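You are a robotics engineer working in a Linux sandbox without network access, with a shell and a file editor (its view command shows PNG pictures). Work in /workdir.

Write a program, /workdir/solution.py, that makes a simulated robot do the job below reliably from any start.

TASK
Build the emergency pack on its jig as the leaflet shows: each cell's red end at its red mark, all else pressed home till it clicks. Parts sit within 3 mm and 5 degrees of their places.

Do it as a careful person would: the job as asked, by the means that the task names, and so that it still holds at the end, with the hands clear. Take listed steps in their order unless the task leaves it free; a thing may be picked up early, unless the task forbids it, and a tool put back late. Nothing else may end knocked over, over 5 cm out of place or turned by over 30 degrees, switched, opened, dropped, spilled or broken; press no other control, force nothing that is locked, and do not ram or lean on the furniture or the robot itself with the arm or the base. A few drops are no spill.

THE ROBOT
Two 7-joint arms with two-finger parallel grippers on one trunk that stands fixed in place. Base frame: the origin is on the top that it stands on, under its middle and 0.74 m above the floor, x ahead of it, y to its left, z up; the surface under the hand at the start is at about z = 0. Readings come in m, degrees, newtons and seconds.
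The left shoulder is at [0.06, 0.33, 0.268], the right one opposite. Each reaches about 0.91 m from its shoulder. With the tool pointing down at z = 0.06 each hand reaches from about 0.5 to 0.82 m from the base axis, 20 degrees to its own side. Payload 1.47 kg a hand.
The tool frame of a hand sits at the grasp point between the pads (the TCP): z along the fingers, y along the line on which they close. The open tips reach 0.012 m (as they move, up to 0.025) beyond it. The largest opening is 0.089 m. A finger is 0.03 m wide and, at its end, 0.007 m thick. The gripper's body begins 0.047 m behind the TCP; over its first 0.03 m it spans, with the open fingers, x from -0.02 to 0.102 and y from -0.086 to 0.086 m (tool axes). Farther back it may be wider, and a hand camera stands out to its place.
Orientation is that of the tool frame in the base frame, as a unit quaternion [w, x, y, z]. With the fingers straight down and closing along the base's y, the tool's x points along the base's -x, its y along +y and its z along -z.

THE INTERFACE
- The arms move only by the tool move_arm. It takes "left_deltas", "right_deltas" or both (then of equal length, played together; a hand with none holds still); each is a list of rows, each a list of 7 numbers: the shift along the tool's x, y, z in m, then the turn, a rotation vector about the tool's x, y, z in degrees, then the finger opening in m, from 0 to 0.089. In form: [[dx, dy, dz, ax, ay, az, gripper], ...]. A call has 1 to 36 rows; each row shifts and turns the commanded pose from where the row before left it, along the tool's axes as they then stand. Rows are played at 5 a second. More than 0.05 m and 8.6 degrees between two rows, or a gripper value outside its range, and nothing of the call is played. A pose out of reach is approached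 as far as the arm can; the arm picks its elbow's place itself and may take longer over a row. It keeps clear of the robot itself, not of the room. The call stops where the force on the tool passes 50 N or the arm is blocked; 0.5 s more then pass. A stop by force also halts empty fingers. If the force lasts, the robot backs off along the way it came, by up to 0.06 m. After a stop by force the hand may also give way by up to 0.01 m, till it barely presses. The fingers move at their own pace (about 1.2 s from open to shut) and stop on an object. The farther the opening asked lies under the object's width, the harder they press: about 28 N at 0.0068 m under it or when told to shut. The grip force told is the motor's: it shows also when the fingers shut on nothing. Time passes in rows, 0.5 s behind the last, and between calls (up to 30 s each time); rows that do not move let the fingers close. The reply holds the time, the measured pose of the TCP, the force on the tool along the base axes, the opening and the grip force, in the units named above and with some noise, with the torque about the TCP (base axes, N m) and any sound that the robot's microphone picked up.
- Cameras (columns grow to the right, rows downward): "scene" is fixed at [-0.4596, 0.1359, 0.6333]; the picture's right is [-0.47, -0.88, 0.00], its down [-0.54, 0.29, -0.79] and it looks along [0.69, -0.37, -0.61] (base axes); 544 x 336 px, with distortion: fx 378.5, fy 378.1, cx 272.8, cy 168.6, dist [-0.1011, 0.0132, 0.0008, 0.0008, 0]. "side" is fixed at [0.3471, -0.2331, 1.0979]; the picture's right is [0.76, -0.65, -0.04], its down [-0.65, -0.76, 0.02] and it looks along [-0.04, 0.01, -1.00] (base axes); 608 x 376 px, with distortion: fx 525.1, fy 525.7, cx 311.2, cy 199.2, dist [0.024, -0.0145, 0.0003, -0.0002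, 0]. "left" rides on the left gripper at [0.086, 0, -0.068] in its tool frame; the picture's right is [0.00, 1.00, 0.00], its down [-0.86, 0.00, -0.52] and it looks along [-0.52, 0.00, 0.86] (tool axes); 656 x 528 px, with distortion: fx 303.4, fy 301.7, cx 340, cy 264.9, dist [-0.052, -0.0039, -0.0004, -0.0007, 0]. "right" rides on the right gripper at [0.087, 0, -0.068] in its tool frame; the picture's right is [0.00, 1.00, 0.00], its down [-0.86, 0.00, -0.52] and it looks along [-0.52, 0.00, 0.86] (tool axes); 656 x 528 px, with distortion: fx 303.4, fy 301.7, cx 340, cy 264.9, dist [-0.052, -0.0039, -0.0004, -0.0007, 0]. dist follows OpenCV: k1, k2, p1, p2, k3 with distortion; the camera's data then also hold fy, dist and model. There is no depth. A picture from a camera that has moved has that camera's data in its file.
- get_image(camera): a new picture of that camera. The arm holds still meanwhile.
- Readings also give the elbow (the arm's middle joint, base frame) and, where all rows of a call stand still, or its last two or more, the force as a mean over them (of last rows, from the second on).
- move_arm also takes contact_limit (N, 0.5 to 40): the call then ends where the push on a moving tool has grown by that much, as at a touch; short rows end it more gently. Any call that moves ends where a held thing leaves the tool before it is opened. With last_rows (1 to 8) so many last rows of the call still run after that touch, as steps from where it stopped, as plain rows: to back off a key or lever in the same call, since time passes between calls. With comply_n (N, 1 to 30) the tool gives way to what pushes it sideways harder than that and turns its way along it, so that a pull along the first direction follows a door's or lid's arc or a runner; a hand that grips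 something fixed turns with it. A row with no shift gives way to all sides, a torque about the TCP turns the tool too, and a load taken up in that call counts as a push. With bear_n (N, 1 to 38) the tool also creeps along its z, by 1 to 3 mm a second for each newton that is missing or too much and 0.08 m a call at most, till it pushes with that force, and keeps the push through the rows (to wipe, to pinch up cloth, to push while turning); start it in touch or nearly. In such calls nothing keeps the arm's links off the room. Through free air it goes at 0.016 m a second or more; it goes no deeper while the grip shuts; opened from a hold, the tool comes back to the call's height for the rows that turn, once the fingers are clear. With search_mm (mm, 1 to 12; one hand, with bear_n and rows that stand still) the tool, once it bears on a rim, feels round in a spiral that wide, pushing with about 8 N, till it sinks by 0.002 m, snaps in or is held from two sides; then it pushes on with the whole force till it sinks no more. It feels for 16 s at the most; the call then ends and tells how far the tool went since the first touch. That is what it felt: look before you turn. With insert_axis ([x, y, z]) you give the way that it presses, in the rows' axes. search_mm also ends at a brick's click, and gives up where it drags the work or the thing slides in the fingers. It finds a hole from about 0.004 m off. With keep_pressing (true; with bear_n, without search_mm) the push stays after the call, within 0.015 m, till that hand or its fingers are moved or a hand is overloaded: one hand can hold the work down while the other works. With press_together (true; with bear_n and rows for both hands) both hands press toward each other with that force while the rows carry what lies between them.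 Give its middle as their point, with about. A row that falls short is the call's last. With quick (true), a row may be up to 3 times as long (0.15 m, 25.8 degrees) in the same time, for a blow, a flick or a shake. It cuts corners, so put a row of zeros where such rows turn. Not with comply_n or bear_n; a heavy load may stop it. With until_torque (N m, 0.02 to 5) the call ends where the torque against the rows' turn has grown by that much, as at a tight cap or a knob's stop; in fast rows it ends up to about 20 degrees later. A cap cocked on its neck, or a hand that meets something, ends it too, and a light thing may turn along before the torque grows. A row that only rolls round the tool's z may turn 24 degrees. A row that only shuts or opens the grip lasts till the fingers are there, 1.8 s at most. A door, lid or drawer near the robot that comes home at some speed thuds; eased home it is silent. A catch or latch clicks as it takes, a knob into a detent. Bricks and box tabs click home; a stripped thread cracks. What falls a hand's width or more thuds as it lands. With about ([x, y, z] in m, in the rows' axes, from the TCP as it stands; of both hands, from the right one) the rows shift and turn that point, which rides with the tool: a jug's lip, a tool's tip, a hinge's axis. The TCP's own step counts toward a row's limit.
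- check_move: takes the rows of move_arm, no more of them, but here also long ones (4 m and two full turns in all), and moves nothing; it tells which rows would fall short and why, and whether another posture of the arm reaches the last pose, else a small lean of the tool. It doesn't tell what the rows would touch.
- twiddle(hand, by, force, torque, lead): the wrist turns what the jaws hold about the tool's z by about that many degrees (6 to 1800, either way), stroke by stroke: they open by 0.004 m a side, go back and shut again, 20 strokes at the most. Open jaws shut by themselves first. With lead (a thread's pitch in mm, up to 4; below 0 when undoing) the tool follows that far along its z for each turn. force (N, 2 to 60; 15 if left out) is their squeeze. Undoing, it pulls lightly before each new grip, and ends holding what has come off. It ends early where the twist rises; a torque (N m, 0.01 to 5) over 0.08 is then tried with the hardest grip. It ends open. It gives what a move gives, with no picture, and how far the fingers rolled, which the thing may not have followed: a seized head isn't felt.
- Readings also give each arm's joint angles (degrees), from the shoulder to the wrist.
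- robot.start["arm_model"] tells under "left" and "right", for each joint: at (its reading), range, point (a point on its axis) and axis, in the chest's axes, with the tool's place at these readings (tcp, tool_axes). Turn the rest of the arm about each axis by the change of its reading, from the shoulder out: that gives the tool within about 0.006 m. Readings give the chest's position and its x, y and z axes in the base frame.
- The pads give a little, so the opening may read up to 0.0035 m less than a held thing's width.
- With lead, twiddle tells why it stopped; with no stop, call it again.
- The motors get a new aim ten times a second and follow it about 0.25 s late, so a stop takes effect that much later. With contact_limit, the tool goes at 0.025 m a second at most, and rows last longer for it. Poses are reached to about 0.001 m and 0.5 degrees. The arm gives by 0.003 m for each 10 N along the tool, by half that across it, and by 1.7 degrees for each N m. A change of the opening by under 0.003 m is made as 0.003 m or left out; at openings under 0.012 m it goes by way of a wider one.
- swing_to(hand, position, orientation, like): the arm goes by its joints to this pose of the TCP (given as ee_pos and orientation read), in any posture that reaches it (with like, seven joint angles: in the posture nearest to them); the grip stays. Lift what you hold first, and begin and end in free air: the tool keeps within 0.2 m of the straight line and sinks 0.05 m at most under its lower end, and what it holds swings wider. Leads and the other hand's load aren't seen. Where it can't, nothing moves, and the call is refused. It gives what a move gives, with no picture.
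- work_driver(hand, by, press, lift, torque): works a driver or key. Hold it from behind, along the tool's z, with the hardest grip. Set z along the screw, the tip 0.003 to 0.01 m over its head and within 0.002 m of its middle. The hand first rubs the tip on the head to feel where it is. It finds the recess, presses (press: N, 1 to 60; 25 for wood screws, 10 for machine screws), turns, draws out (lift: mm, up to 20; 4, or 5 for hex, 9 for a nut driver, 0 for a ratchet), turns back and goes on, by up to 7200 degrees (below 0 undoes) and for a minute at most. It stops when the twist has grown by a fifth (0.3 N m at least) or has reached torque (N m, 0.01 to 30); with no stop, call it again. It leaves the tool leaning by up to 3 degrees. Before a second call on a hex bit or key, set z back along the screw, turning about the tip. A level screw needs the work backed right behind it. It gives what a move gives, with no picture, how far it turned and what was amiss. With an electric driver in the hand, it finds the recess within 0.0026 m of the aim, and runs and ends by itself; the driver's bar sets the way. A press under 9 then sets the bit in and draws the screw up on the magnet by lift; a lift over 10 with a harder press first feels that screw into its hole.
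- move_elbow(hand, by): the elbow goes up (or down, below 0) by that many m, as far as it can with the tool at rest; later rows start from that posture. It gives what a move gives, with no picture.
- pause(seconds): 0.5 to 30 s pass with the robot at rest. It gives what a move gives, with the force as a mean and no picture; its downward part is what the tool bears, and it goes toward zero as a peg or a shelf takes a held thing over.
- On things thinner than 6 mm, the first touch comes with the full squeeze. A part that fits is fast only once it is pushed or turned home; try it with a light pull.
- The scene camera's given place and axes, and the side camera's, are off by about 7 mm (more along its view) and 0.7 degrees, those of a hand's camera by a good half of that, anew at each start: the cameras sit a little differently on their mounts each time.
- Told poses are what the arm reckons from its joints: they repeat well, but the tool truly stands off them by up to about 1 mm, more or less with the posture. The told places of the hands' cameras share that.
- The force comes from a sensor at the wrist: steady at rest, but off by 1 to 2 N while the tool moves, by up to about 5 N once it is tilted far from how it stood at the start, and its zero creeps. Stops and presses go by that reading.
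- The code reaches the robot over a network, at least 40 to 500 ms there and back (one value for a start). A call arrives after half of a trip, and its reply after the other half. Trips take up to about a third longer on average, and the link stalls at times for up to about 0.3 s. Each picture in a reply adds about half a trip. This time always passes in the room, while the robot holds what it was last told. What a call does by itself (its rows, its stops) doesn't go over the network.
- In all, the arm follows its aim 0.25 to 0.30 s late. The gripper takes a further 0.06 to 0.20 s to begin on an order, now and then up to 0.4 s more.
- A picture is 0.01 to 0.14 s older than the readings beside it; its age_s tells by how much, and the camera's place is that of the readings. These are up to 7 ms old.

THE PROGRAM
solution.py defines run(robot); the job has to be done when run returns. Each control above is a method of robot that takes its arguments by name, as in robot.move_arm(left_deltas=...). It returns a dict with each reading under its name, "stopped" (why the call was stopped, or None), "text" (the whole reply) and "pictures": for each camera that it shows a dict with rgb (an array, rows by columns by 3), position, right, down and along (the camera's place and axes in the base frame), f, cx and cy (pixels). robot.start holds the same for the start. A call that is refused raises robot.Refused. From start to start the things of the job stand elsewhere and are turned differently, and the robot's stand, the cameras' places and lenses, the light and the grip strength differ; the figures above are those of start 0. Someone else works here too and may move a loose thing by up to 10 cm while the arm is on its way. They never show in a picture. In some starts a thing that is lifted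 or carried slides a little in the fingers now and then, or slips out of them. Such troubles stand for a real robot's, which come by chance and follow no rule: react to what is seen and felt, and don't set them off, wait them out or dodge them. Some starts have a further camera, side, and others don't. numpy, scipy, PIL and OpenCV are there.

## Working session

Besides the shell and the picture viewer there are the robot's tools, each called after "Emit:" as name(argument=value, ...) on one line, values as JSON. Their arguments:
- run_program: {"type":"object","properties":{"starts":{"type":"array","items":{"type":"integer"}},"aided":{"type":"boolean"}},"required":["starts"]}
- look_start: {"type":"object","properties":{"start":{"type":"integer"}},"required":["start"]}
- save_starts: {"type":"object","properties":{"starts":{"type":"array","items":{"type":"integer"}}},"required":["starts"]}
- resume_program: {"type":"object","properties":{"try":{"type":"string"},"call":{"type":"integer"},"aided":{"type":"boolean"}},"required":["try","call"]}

Start 0 reads:
time_s: 0.0
left_ee_pos: [0.3841, -0.077, 0.3012]
left_orientation: [0.0, -0.001, 1.0, 0.0]
left_ft_force: [0.0, 0.0, 0.0]
left_moment: [0.0, 0.0, 0.0]
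left_opening: 0.0887
left_grasp_force: 0.1
left_joint angles: [48.4, 8.1, 3.3, 95.1, -0.4, 76.8, -128.1]
left_elbow: [0.1201, 0.2581, 0.551]
right_ee_pos: [0.3709, -0.523, 0.3189]
right_orientation: [0.0, -0.001, 1.0, -0.001]
right_ft_force: [0.0, 0.0, 0.0]
right_moment: [0.0, 0.0, 0.0]
right_opening: 0.0887
right_grasp_force: 0.1
right_joint angles: [-59.5, -24.3, 22.4, 123.7, 9.1, 79.0, 139.3]
right_elbow: [0.0391, -0.2539, 0.5551]
chest position: [-0.0, -0.0001, 0.2678]
chest axes: [[1.0, 0.0003, 0.0], [-0.0003, 1.0, 0.0], [0.0, 0.0, 1.0]]
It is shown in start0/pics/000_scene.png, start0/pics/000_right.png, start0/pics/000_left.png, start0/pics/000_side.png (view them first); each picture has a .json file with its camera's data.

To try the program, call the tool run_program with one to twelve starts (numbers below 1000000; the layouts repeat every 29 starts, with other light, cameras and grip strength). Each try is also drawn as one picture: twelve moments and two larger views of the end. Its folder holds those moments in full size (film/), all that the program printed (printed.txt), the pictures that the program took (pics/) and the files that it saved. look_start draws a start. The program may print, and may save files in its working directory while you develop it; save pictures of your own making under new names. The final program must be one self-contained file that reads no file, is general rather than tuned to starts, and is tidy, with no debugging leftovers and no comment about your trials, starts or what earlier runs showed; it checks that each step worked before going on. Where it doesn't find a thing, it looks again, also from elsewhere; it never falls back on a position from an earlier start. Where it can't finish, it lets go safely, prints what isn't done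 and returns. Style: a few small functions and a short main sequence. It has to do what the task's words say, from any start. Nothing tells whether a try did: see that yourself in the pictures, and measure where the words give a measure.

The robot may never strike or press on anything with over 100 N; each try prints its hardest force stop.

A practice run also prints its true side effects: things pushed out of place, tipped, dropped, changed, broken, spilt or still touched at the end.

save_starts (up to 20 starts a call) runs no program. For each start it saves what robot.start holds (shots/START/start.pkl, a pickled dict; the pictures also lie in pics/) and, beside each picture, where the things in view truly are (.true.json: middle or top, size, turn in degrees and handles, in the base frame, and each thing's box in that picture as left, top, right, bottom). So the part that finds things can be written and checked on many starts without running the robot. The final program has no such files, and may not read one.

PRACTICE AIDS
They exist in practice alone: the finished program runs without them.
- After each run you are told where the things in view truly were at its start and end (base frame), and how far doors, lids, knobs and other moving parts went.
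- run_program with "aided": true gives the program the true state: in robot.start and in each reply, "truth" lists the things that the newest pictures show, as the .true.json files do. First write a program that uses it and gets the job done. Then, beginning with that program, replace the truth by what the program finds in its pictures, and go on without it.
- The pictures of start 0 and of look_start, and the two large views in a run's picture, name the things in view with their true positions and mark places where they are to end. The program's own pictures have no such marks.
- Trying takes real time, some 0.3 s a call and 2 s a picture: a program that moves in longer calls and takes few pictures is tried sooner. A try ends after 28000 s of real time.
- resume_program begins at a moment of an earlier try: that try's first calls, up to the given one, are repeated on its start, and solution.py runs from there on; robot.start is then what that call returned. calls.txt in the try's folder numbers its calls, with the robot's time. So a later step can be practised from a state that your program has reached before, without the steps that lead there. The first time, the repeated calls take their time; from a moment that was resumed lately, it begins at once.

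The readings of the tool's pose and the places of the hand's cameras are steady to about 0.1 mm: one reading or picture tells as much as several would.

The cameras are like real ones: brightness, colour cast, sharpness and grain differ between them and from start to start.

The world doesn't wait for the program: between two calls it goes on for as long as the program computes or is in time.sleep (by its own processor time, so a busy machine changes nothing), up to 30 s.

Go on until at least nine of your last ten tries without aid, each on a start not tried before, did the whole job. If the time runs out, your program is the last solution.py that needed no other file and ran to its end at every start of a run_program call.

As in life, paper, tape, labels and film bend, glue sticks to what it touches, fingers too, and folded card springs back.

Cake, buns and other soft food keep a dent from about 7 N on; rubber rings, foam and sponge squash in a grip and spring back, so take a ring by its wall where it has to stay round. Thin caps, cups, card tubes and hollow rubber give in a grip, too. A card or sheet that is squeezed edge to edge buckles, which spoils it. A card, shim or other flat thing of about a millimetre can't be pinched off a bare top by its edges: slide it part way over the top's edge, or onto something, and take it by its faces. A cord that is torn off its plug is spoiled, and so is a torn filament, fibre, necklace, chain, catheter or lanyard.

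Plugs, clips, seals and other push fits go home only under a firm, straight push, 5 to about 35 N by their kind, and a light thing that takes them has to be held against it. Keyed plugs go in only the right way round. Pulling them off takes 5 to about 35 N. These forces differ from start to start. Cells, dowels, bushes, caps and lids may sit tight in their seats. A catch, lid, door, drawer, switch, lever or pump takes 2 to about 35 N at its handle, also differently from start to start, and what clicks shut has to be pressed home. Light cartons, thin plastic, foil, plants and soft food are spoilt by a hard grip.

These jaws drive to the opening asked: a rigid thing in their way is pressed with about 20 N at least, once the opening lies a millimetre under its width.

```bash
cd /workdir; ls -laR . | head -50; cat start0/pics/*.json; nproc; python3 -c "import cv2, scipy, numpy; print(cv2.__version__, scipy.__version__, numpy.__version__)"; pip list 2>/dev/null
```

```text
.:
total 16
drwxr-xr-x  4 agent agent 4096 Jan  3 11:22 .
drwxr-xr-x 22 root  root  4096 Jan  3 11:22 ..
drwxr-xr-x  2 agent agent 4096 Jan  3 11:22 pics
drwxr-xr-x  3 agent agent 4096 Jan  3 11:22 start0

./pics:
total 8
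drwxr-xr-x 2 agent agent 4096 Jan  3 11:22 .
drwxr-xr-x 4 agent agent 4096 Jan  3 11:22 ..

./start0:
total 12
drwxr-xr-x 3 agent agent 4096 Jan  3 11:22 .
drwxr-xr-x 4 agent agent 4096 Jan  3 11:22 ..
drwxr-xr-x 2 agent agent 4096 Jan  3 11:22 pics

./start0/pics:
total 1488
drwxr-xr-x 2 agent agent   4096 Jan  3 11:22 .
drwxr-xr-x 3 agent agent   4096 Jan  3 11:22 ..
-rw-r--r-- 1 agent agent    276 Jan  1  1970 000_left.json
-rw-r--r-- 1 agent agent 449923 Jan  1  1970 000_left.png
-rw-r--r-- 1 agent agent    276 Jan  1  1970 000_right.json
-rw-r--r-- 1 agent agent 478579 Jan  1  1970 000_right.png
-rw-r--r-- 1 agent agent    278 Jan  1  1970 000_scene.json
-rw-r--r-- 1 agent agent 238906 Jan  1  1970 000_scene.png
-rw-r--r-- 1 agent agent    281 Jan  1  1970 000_side.json
-rw-r--r-- 1 agent agent 326203 Jan  1  1970 000_side.png
{"position": [0.2968, -0.0777, 0.3688], "right": [-0.0025, 1.0, 0.0005], "down": [0.8562, 0.0018, 0.5165], "along": [0.5166, 0.0016, -0.8562], "f": 303.4, "cx": 340.0, "cy": 264.9, "fy": 301.7, "dist": [-0.052, -0.0039, -0.0004, -0.0007, 0], "model": "radial", "age_s": 0.034}{"position": [0.2849, -0.5234, 0.3863], "right": [-0.0031, 1.0, -0.0008], "down": [0.8555, 0.003, 0.5179], "along": [0.5179, 0.0009, -0.8555], "f": 303.4, "cx": 340.0, "cy": 264.9, "fy": 301.7, "dist": [-0.052, -0.0039, -0.0004, -0.0007, 0], "model": "radial", "age_s": 0.024}{"position": [-0.4596, 0.1359, 0.6333], "right": [-0.4747, -0.8802, 0.0], "down": [-0.5405, 0.2915, -0.7893], "along": [0.6947, -0.3746, -0.6141], "f": 378.5, "cx": 272.8, "cy": 168.6, "fy": 378.1, "dist": [-0.1011, 0.0132, 0.0008, 0.0008, 0], "model": "radial", "age_s": 0.082}{"position": [0.3471, -0.2331, 1.0979], "right": [0.7559, -0.6537, -0.0355], "down": [-0.6535, -0.7567, 0.0195], "along": [-0.0396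, 0.0085, -0.9992], "f": 525.1, "cx": 311.2, "cy": 199.2, "fy": 525.7, "dist": [0.024, -0.0145, 0.0003, -0.0002, 0], "model": "radial", "age_s": 0.092}2
4.12.0 1.16.1 2.3.5
```

View /workdir/start0/pics/000_scene.png

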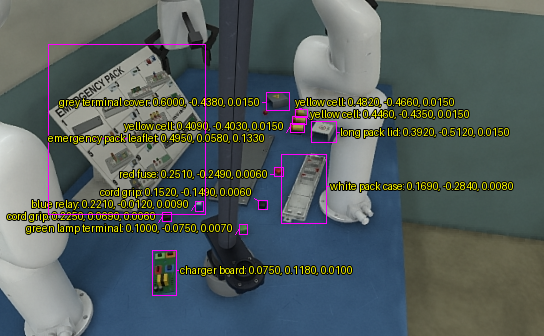

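View /workdir/start0/pics/000_right.png

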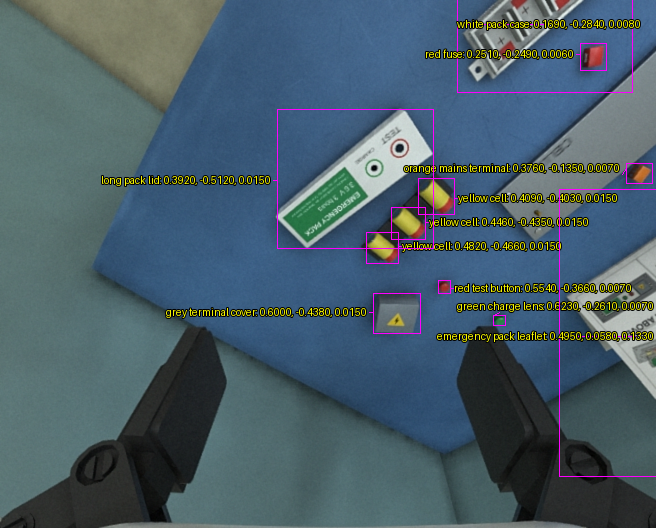

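View /workdir/start0/pics/000_left.png

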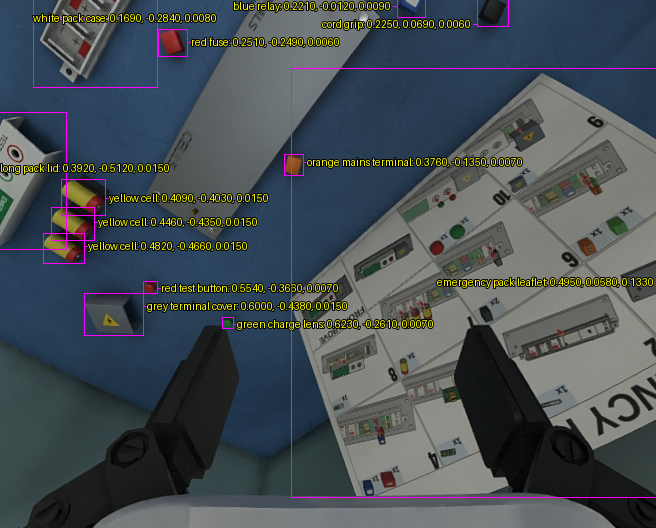

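View /workdir/start0/pics/000_side.png

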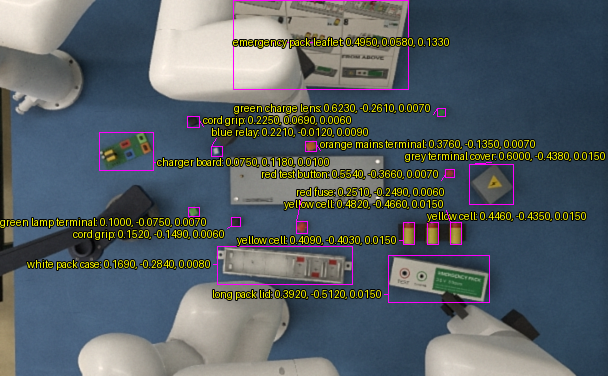

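Emit:
save_starts(starts=[0,1,2,3,4,5,6,7,8,9,10,11,12,13,14,15,16,17,18,19])

```text
shots/0: start.pkl, pics/000_scene.true.json, pics/000_right.true.json, pics/000_left.true.json, pics/000_side.true.json
shots/1: start.pkl, pics/000_scene.true.json, pics/000_right.true.json, pics/000_left.true.json, pics/000_side.true.json
shots/2: start.pkl, pics/000_scene.true.json, pics/000_right.true.json, pics/000_left.true.json, pics/000_side.true.json
shots/3: start.pkl, pics/000_scene.true.json, pics/000_right.true.json, pics/000_left.true.json, pics/000_side.true.json
shots/4: start.pkl, pics/000_scene.true.json, pics/000_right.true.json, pics/000_left.true.json, pics/000_side.true.json
shots/5: start.pkl, pics/000_scene.true.json, pics/000_right.true.json, pics/000_left.true.json, pics/000_side.true.json
shots/6: start.pkl, pics/000_scene.true.json, pics/000_right.true.json, pics/000_left.true.json, pics/000_side.true.json
shots/7: start.pkl, pics/000_scene.true.json, pics/000_right.true.json, pics/000_left.true.json, pics/000_side.true.json
shots/8: start.pkl, pics/000_scene.true.json, pics/000_right.true.json, pics/000_left.true.json, pics/000_side.true.json
shots/9: start.pkl, pics/000_scene.true.json, pics/000_right.true.json, pics/000_left.true.json, pics/000_side.true.json
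shots/10: start.pkl, pics/000_scene.true.json, pics/000_right.true.json, pics/000_left.true.json, pics/000_side.true.json
shots/11: start.pkl, pics/000_scene.true.json, pics/000_right.true.json, pics/000_left.true.json, pics/000_side.true.json
shots/12: start.pkl, pics/000_scene.true.json, pics/000_right.true.json, pics/000_left.true.json, pics/000_side.true.json
shots/13: start.pkl, pics/000_scene.true.json, pics/000_right.true.json, pics/000_left.true.json, pics/000_side.true.json
shots/14: start.pkl, pics/000_scene.true.json, pics/000_right.true.json, pics/000_left.true.json, pics/000_side.true.json
shots/15: start.pkl, pics/000_scene.true.json, pics/000_right.true.json, pics/000_left.true.json, pics/000_side.true.json
shots/16: start.pkl, pics/000_scene.true.json, pics/000_right.true.json, pics/000_left.true.json, pics/000_side.true.json
shots/17: start.pkl, pics/000_scene.true.json, pics/000_right.true.json, pics/000_left.true.json, pics/000_side.true.json
shots/18: start.pkl, pics/000_scene.true.json, pics/000_right.true.json, pics/000_left.true.json, pics/000_side.true.json
shots/19: start.pkl, pics/000_scene.true.json, pics/000_right.true.json, pics/000_left.true.json, pics/000_side.true.json
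```

```bash
cd /workdir; ls shots shots/0 shots/0/* ; cat shots/0/pics/*side*.true.json; free -g; which gcc g++ cc; python3 -V; python3 -c "
import pkgutil
print(sorted(m.name for m in pkgutil.iter_modules() if 'site-packages' in str(m.module_finder) or 'dist-packages' in str(m.module_finder)))"
```

```text
shots/0/start.pkl

shots:
0
1
10
11
12
13
14
15
16
17
18
19
2
3
4
5
6
7
8
9

shots/0:
pics
start.pkl

shots/0/pics:
000_left.json
000_left.png
000_left.true.json
000_right.json
000_right.png
000_right.true.json
000_scene.json
000_scene.png
000_scene.true.json
000_side.json
000_side.png
000_side.true.json
{"time_s": 0.0, "things": [{"name": "white pack case", "centre": [0.169, -0.284, 0.008], "size": [0.284, 0.058, 0.016], "yaw": -46.0, "tilt": 0, "foot_top_z": [0.0, 0.016], "box": [217, 246, 352, 284]}, {"name": "charger board", "centre": [0.075, 0.118, 0.01], "size": [0.106, 0.044, 0.019], "yaw": 161.0, "tilt": 0, "foot_top_z": [0.0, 0.019], "box": [99, 132, 153, 170]}, {"name": "yellow cell", "centre": [0.409, -0.403, 0.015], "size": [0.023, 0.043, 0.023], "yaw": -41.0, "tilt": 9, "foot_top_z": [0.002, 0.029], "box": [403, 222, 414, 244]}, {"name": "yellow cell", "centre": [0.446, -0.435, 0.015], "size": [0.023, 0.043, 0.023], "yaw": -41.0, "tilt": 9, "foot_top_z": [0.002, 0.029], "box": [427, 222, 438, 244]}, {"name": "yellow cell", "centre": [0.482, -0.466, 0.015], "size": [0.023, 0.043, 0.023], "yaw": -41.0, "tilt": 9, "foot_top_z": [0.002, 0.029], "box": [450, 222, 461, 244]}, {"name": "blue relay", "centre": [0.221, -0.012, 0.009], "size": [0.017, 0.016, 0.017], "yaw": 63.0, "tilt": 0, "foot_top_z": [0.0, 0.017], "box": [211, 146, 222, 156]}, {"name": "red fuse", "centre": [0.251, -0.249, 0.006], "size": [0.019, 0.011, 0.016], "yaw": 12.0, "tilt": 90, "foot_top_z":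 [0.0, 0.011], "box": [296, 221, 307, 233]}, {"name": "orange mains terminal", "centre": [0.376, -0.135, 0.007], "size": [0.013, 0.019, 0.016], "yaw": -110.0, "tilt": 90, "foot_top_z": [0.0, 0.013], "box": [305, 141, 316, 151]}, {"name": "green lamp terminal", "centre": [0.1, -0.075, 0.007], "size": [0.013, 0.016, 0.016], "yaw": 166.0, "tilt": 90, "foot_top_z": [0.0, 0.013], "box": [188, 207, 199, 216]}, {"name": "cord grip", "centre": [0.225, 0.069, 0.006], "size": [0.012, 0.018, 0.017], "yaw": -20.0, "tilt": 90, "foot_top_z": [0.0, 0.012], "box": [187, 116, 199, 127]}, {"name": "cord grip", "centre": [0.152, -0.149, 0.006], "size": [0.012, 0.018, 0.017], "yaw": -43.0, "tilt": 90, "foot_top_z": [0.0, 0.012], "box": [231, 217, 240, 226]}, {"name": "long pack lid", "centre": [0.392, -0.512, 0.015], "size": [0.192, 0.058, 0.03], "yaw": -51.0, "tilt": 0, "foot_top_z": [0.0, 0.03], "box": [388, 255, 489, 302]}, {"name": "grey terminal cover", "centre": [0.6, -0.438, 0.015], "size": [0.06, 0.058, 0.03], "yaw": 86.0, "tilt": 0, "foot_top_z": [0.0, 0.03], "box": [469, 164, 513, 204]}, {"name": "red test button", "centre": [0.554, -0.366, 0.007], "size": [0.016, 0.016, 0.014], "yaw": -3.0, "tilt": 0, "foot_top_z": [0.0, 0.014], "box": [445, 169, 454, 177]}, {"name": "green charge lens", "centre": [0.623, -0.261, 0.007], "size": [0.016, 0.016, 0.014], "yaw": -151.0, "tilt": 0, "foot_top_z": [0.0, 0.014], "box": [437, 108, 445, 116]}, {"name": "emergency pack leaflet", "centre": [0.495, 0.058, 0.133], "size": [0.42, 0.193, 0.265], "yaw": -44.0, "tilt": 0, "foot_top_z": [0.0, 0.265], "box": [233, 0, 408, 89]}]}               total        used        free      shared  buff/cache   available
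Mem:               3           0           3           0           0           3
Swap:              0           0           0
Python 3.13.15
['OpenGL', 'PIL', 'absl', 'etils', 'fsspec', 'glfw', 'importlib_resources', 'mujoco', 'numpy', 'scipy', 'typing_extensions', 'zipp']which: no gcc in (/usr/local/sbin:/usr/local/bin:/usr/sbin:/usr/bin:/sbin:/bin)
which: no g++ in (/usr/local/sbin:/usr/local/bin:/usr/sbin:/usr/bin:/sbin:/bin)
which: no cc in (/usr/local/sbin:/usr/local/bin:/usr/sbin:/usr/bin:/sbin:/bin)
```

Emit:
save_starts(starts=[20,21,22,23,24,25,26,27,28,29,30,31,32,33,34,35,36,37,38,39])

```text
shots/20: start.pkl, pics/000_scene.true.json, pics/000_right.true.json, pics/000_left.true.json, pics/000_side.true.json
shots/21: start.pkl, pics/000_scene.true.json, pics/000_right.true.json, pics/000_left.true.json, pics/000_side.true.json
shots/22: start.pkl, pics/000_scene.true.json, pics/000_right.true.json, pics/000_left.true.json, pics/000_side.true.json
shots/23: start.pkl, pics/000_scene.true.json, pics/000_right.true.json, pics/000_left.true.json, pics/000_side.true.json
shots/24: start.pkl, pics/000_scene.true.json, pics/000_right.true.json, pics/000_left.true.json, pics/000_side.true.json
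shots/25: start.pkl, pics/000_scene.true.json, pics/000_right.true.json, pics/000_left.true.json, pics/000_side.true.json
shots/26: start.pkl, pics/000_scene.true.json, pics/000_right.true.json, pics/000_left.true.json, pics/000_side.true.json
shots/27: start.pkl, pics/000_scene.true.json, pics/000_right.true.json, pics/000_left.true.json, pics/000_side.true.json
shots/28: start.pkl, pics/000_scene.true.json, pics/000_right.true.json, pics/000_left.true.json, pics/000_side.true.json
shots/29: start.pkl, pics/000_scene.true.json, pics/000_right.true.json, pics/000_left.true.json, pics/000_side.true.json
shots/30: start.pkl, pics/000_scene.true.json, pics/000_right.true.json, pics/000_left.true.json, pics/000_side.true.json
shots/31: start.pkl, pics/000_scene.true.json, pics/000_right.true.json, pics/000_left.true.json, pics/000_side.true.json
shots/32: start.pkl, pics/000_scene.true.json, pics/000_right.true.json, pics/000_left.true.json, pics/000_side.true.json
shots/33: start.pkl, pics/000_scene.true.json, pics/000_right.true.json, pics/000_left.true.json, pics/000_side.true.json
shots/34: start.pkl, pics/000_scene.true.json, pics/000_right.true.json, pics/000_left.true.json, pics/000_side.true.json
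shots/35: start.pkl, pics/000_scene.true.json, pics/000_right.true.json, pics/000_left.true.json, pics/000_side.true.json
shots/36: start.pkl, pics/000_scene.true.json, pics/000_right.true.json, pics/000_left.true.json, pics/000_side.true.json
shots/37: start.pkl, pics/000_scene.true.json, pics/000_right.true.json, pics/000_left.true.json, pics/000_side.true.json
shots/38: start.pkl, pics/000_scene.true.json, pics/000_right.true.json, pics/000_left.true.json, pics/000_side.true.json
shots/39: start.pkl, pics/000_scene.true.json, pics/000_right.true.json, pics/000_left.true.json, pics/000_side.true.json
```

```bash
cd /workdir; python3 -c "
import pickle, pprint, numpy as np
s=pickle.load(open('shots/0/start.pkl','rb'))
for k,v in s.items():
    if k=='pictures':
        for c,p in v.items():
            print(c,{a:(b.shape if a=='rgb' else b) for a,b in p.items()})
    else: print(k, repr(v))
"
mkdir -p view; python3 -c "
import cv2, numpy as np, os
for cam in ['scene','side']:
  for g in range(2):
    ims=[]
    for i in range(g*9,g*9+9):
        p=f'shots/{i}/pics/000_{cam}.png'
        im=cv2.imread(p) if os.path.exists(p) else np.zeros((376,608,3),np.uint8)
        im=cv2.resize(im,(608,376)); cv2.putText(im,str(i),(5,25),0,0.8,(0,255,255),2)
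        ims.append(im)
    cv2.imwrite(f'view/{cam}{g}.png',np.vstack([np.hstack(ims[r*3:r*3+3]) for r in range(3)]))
"
```

```text
stopped None
text 'time_s: 0.0\nleft_ee_pos: [0.3841, -0.077, 0.3012]\nleft_orientation: [0.0, -0.001, 1.0, 0.0]\nleft_ft_force: [0.0, 0.0, 0.0]\nleft_moment: [0.0, 0.0, 0.0]\nleft_opening: 0.0887\nleft_grasp_force: 0.1\nleft_joint angles: [48.4, 8.1, 3.3, 95.1, -0.4, 76.8, -128.1]\nleft_elbow: [0.1201, 0.2581, 0.551]\nright_ee_pos: [0.3709, -0.523, 0.3189]\nright_orientation: [0.0, -0.001, 1.0, -0.001]\nright_ft_force: [0.0, 0.0, 0.0]\nright_moment: [0.0, 0.0, 0.0]\nright_opening: 0.0887\nright_grasp_force: 0.1\nright_joint angles: [-59.5, -24.3, 22.4, 123.7, 9.1, 79.0, 139.3]\nright_elbow: [0.0391, -0.2539, 0.5551]\nchest position: [-0.0, -0.0001, 0.2678]\nchest axes: [[1.0, 0.0003, 0.0], [-0.0003, 1.0, 0.0], [0.0, 0.0, 1.0]]'
time_s 0.0
left_ee_pos [0.3841, -0.077, 0.3012]
left_orientation [0.0, -0.001, 1.0, 0.0]
left_ft_force [0.0, 0.0, 0.0]
left_moment [0.0, 0.0, 0.0]
left_opening 0.0887
left_grasp_force 0.1
left_joint angles [48.4, 8.1, 3.3, 95.1, -0.4, 76.8, -128.1]
left_elbow [0.1201, 0.2581, 0.551]
right_ee_pos [0.3709, -0.523, 0.3189]
right_orientation [0.0, -0.001, 1.0, -0.001]
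right_ft_force [0.0, 0.0, 0.0]
right_moment [0.0, 0.0, 0.0]
right_opening 0.0887
right_grasp_force 0.1
right_joint angles [-59.5, -24.3, 22.4, 123.7, 9.1, 79.0, 139.3]
right_elbow [0.0391, -0.2539, 0.5551]
chest position [-0.0, -0.0001, 0.2678]
chest axes [[1.0, 0.0003, 0.0], [-0.0003, 1.0, 0.0], [0.0, 0.0, 1.0]]
scene {'position': array([-0.4596,  0.1359,  0.6333]), 'right': array([-0.4747, -0.8802,  0.    ]), 'down': array([-0.5405,  0.2915, -0.7893]), 'along': array([ 0.6947, -0.3746, -0.6141]), 'f': 378.5, 'cx': 272.8, 'cy': 168.6, 'fy': 378.1, 'dist': array([-0.1011,  0.0132,  0.0008,  0.0008,  0.    ]), 'model': 'radial', 'age_s': 0.082, 'rgb': (336, 544, 3)}
right {'position': array([ 0.2849, -0.5234,  0.3863]), 'right': array([-3.1e-03,  1.0e+00, -8.0e-04]), 'down': array([0.8555, 0.003 , 0.5179]), 'along': array([ 0.5179,  0.0009, -0.8555]), 'f': 303.4, 'cx': 340.0, 'cy': 264.9, 'fy': 301.7, 'dist': array([-0.052 , -0.0039, -0.0004, -0.0007,  0.    ]), 'model': 'radial', 'age_s': 0.024, 'rgb': (528, 656, 3)}
left {'position': array([ 0.2968, -0.0777,  0.3688]), 'right': array([-2.5e-03,  1.0e+00,  5.0e-04]), 'down': array([0.8562, 0.0018, 0.5165]), 'along': array([ 0.5166,  0.0016, -0.8562]), 'f': 303.4, 'cx': 340.0, 'cy': 264.9, 'fy': 301.7, 'dist': array([-0.052 , -0.0039, -0.0004, -0.0007,  0.    ]), 'model': 'radial', 'age_s': 0.034, 'rgb': (528, 656, 3)}
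side {'position': array([ 0.3471, -0.2331,  1.0979]), 'right': array([ 0.7559, -0.6537, -0.0355]), 'down': array([-0.6535, -0.7567,  0.0195]), 'along': array([-0.0396,  0.0085, -0.9992]), 'f': 525.1, 'cx': 311.2, 'cy': 199.2, 'fy': 525.7, 'dist': array([ 0.024 , -0.0145,  0.0003, -0.0002,  0.    ]), 'model': 'radial', 'age_s': 0.092, 'rgb': (376, 608, 3)}
arm_model {'left': {'at': [48.44, 8.13, 3.29, 95.06, -0.43, 76.84, -128.13], 'range': [[-175.0, 175.0], [-116.0, 118.0], [-175.0, 175.0], [-3.0, 181.0], [-175.0, 175.0], [-95.0, 178.0], [-175.0, 175.0]], 'point': [[0.06, 0.33, 0.0], [0.06, 0.33, 0.0], [0.0875, 0.299, 0.2901], [0.1196, 0.2582, 0.2827], [0.3373, -0.0174, 0.2801], [0.3373, -0.0174, 0.2801], [0.3842, -0.0772, 0.1831]], 'axis': [[0.0, 0.0, -1.0], [0.7483, 0.6634, 0.0], [-0.0938, 0.1058, -0.99], [0.7847, 0.6198, -0.0081], [-0.6021, 0.7653, 0.2278], [0.7858, 0.6185, -0.0008], [0.0008, 0.0004, 1.0]], 'slides': [False, False, False, False, False, False, False], 'tcp': [0.3841, -0.0772, 0.0333], 'tool_axes': [[-1.0, -0.0014, 0.0008], [-0.0014, 1.0, -0.0004], [-0.0008, -0.0004, -1.0]]}, 'right': {'at': [-59.48, -24.29, 22.42, 123.65, 9.13, 79.04, 139.28], 'range': [[-175.0, 175.0], [-116.0, 118.0], [-175.0, 175.0], [-3.0, 181.0], [-175.0, 175.0], [-95.0, 178.0], [-175.0, 175.0]], 'point': [[0.06, -0.33, 0.0], [0.06, -0.33, 0.0], [-0.0012, -0.2262, 0.2671], [0.0385, -0.2541, 0.2871], [0.3128, -0.473, 0.2976], [0.3128, -0.473, 0.2976], [0.3706, -0.5227, 0.2007]], 'axis': [[0.0, 0.0, 1.0], [0.8614, 0.5079, 0.0], [-0.2089, 0.3544, 0.9114], [0.6197, 0.769, -0.1569], [0.7455, -0.6393, -0.1885], [0.6508, 0.7593, -0.0012], [0.0005, -0.002, -1.0]], 'slides': [False, False, False, False, False, False, False], 'tcp': [0.3707, -0.523, 0.0509], 'tool_axes': [[-1.0, -0.0022, -0.0005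], [-0.0022, 1.0, -0.002], [0.0005, -0.002, -1.0]]}}
```

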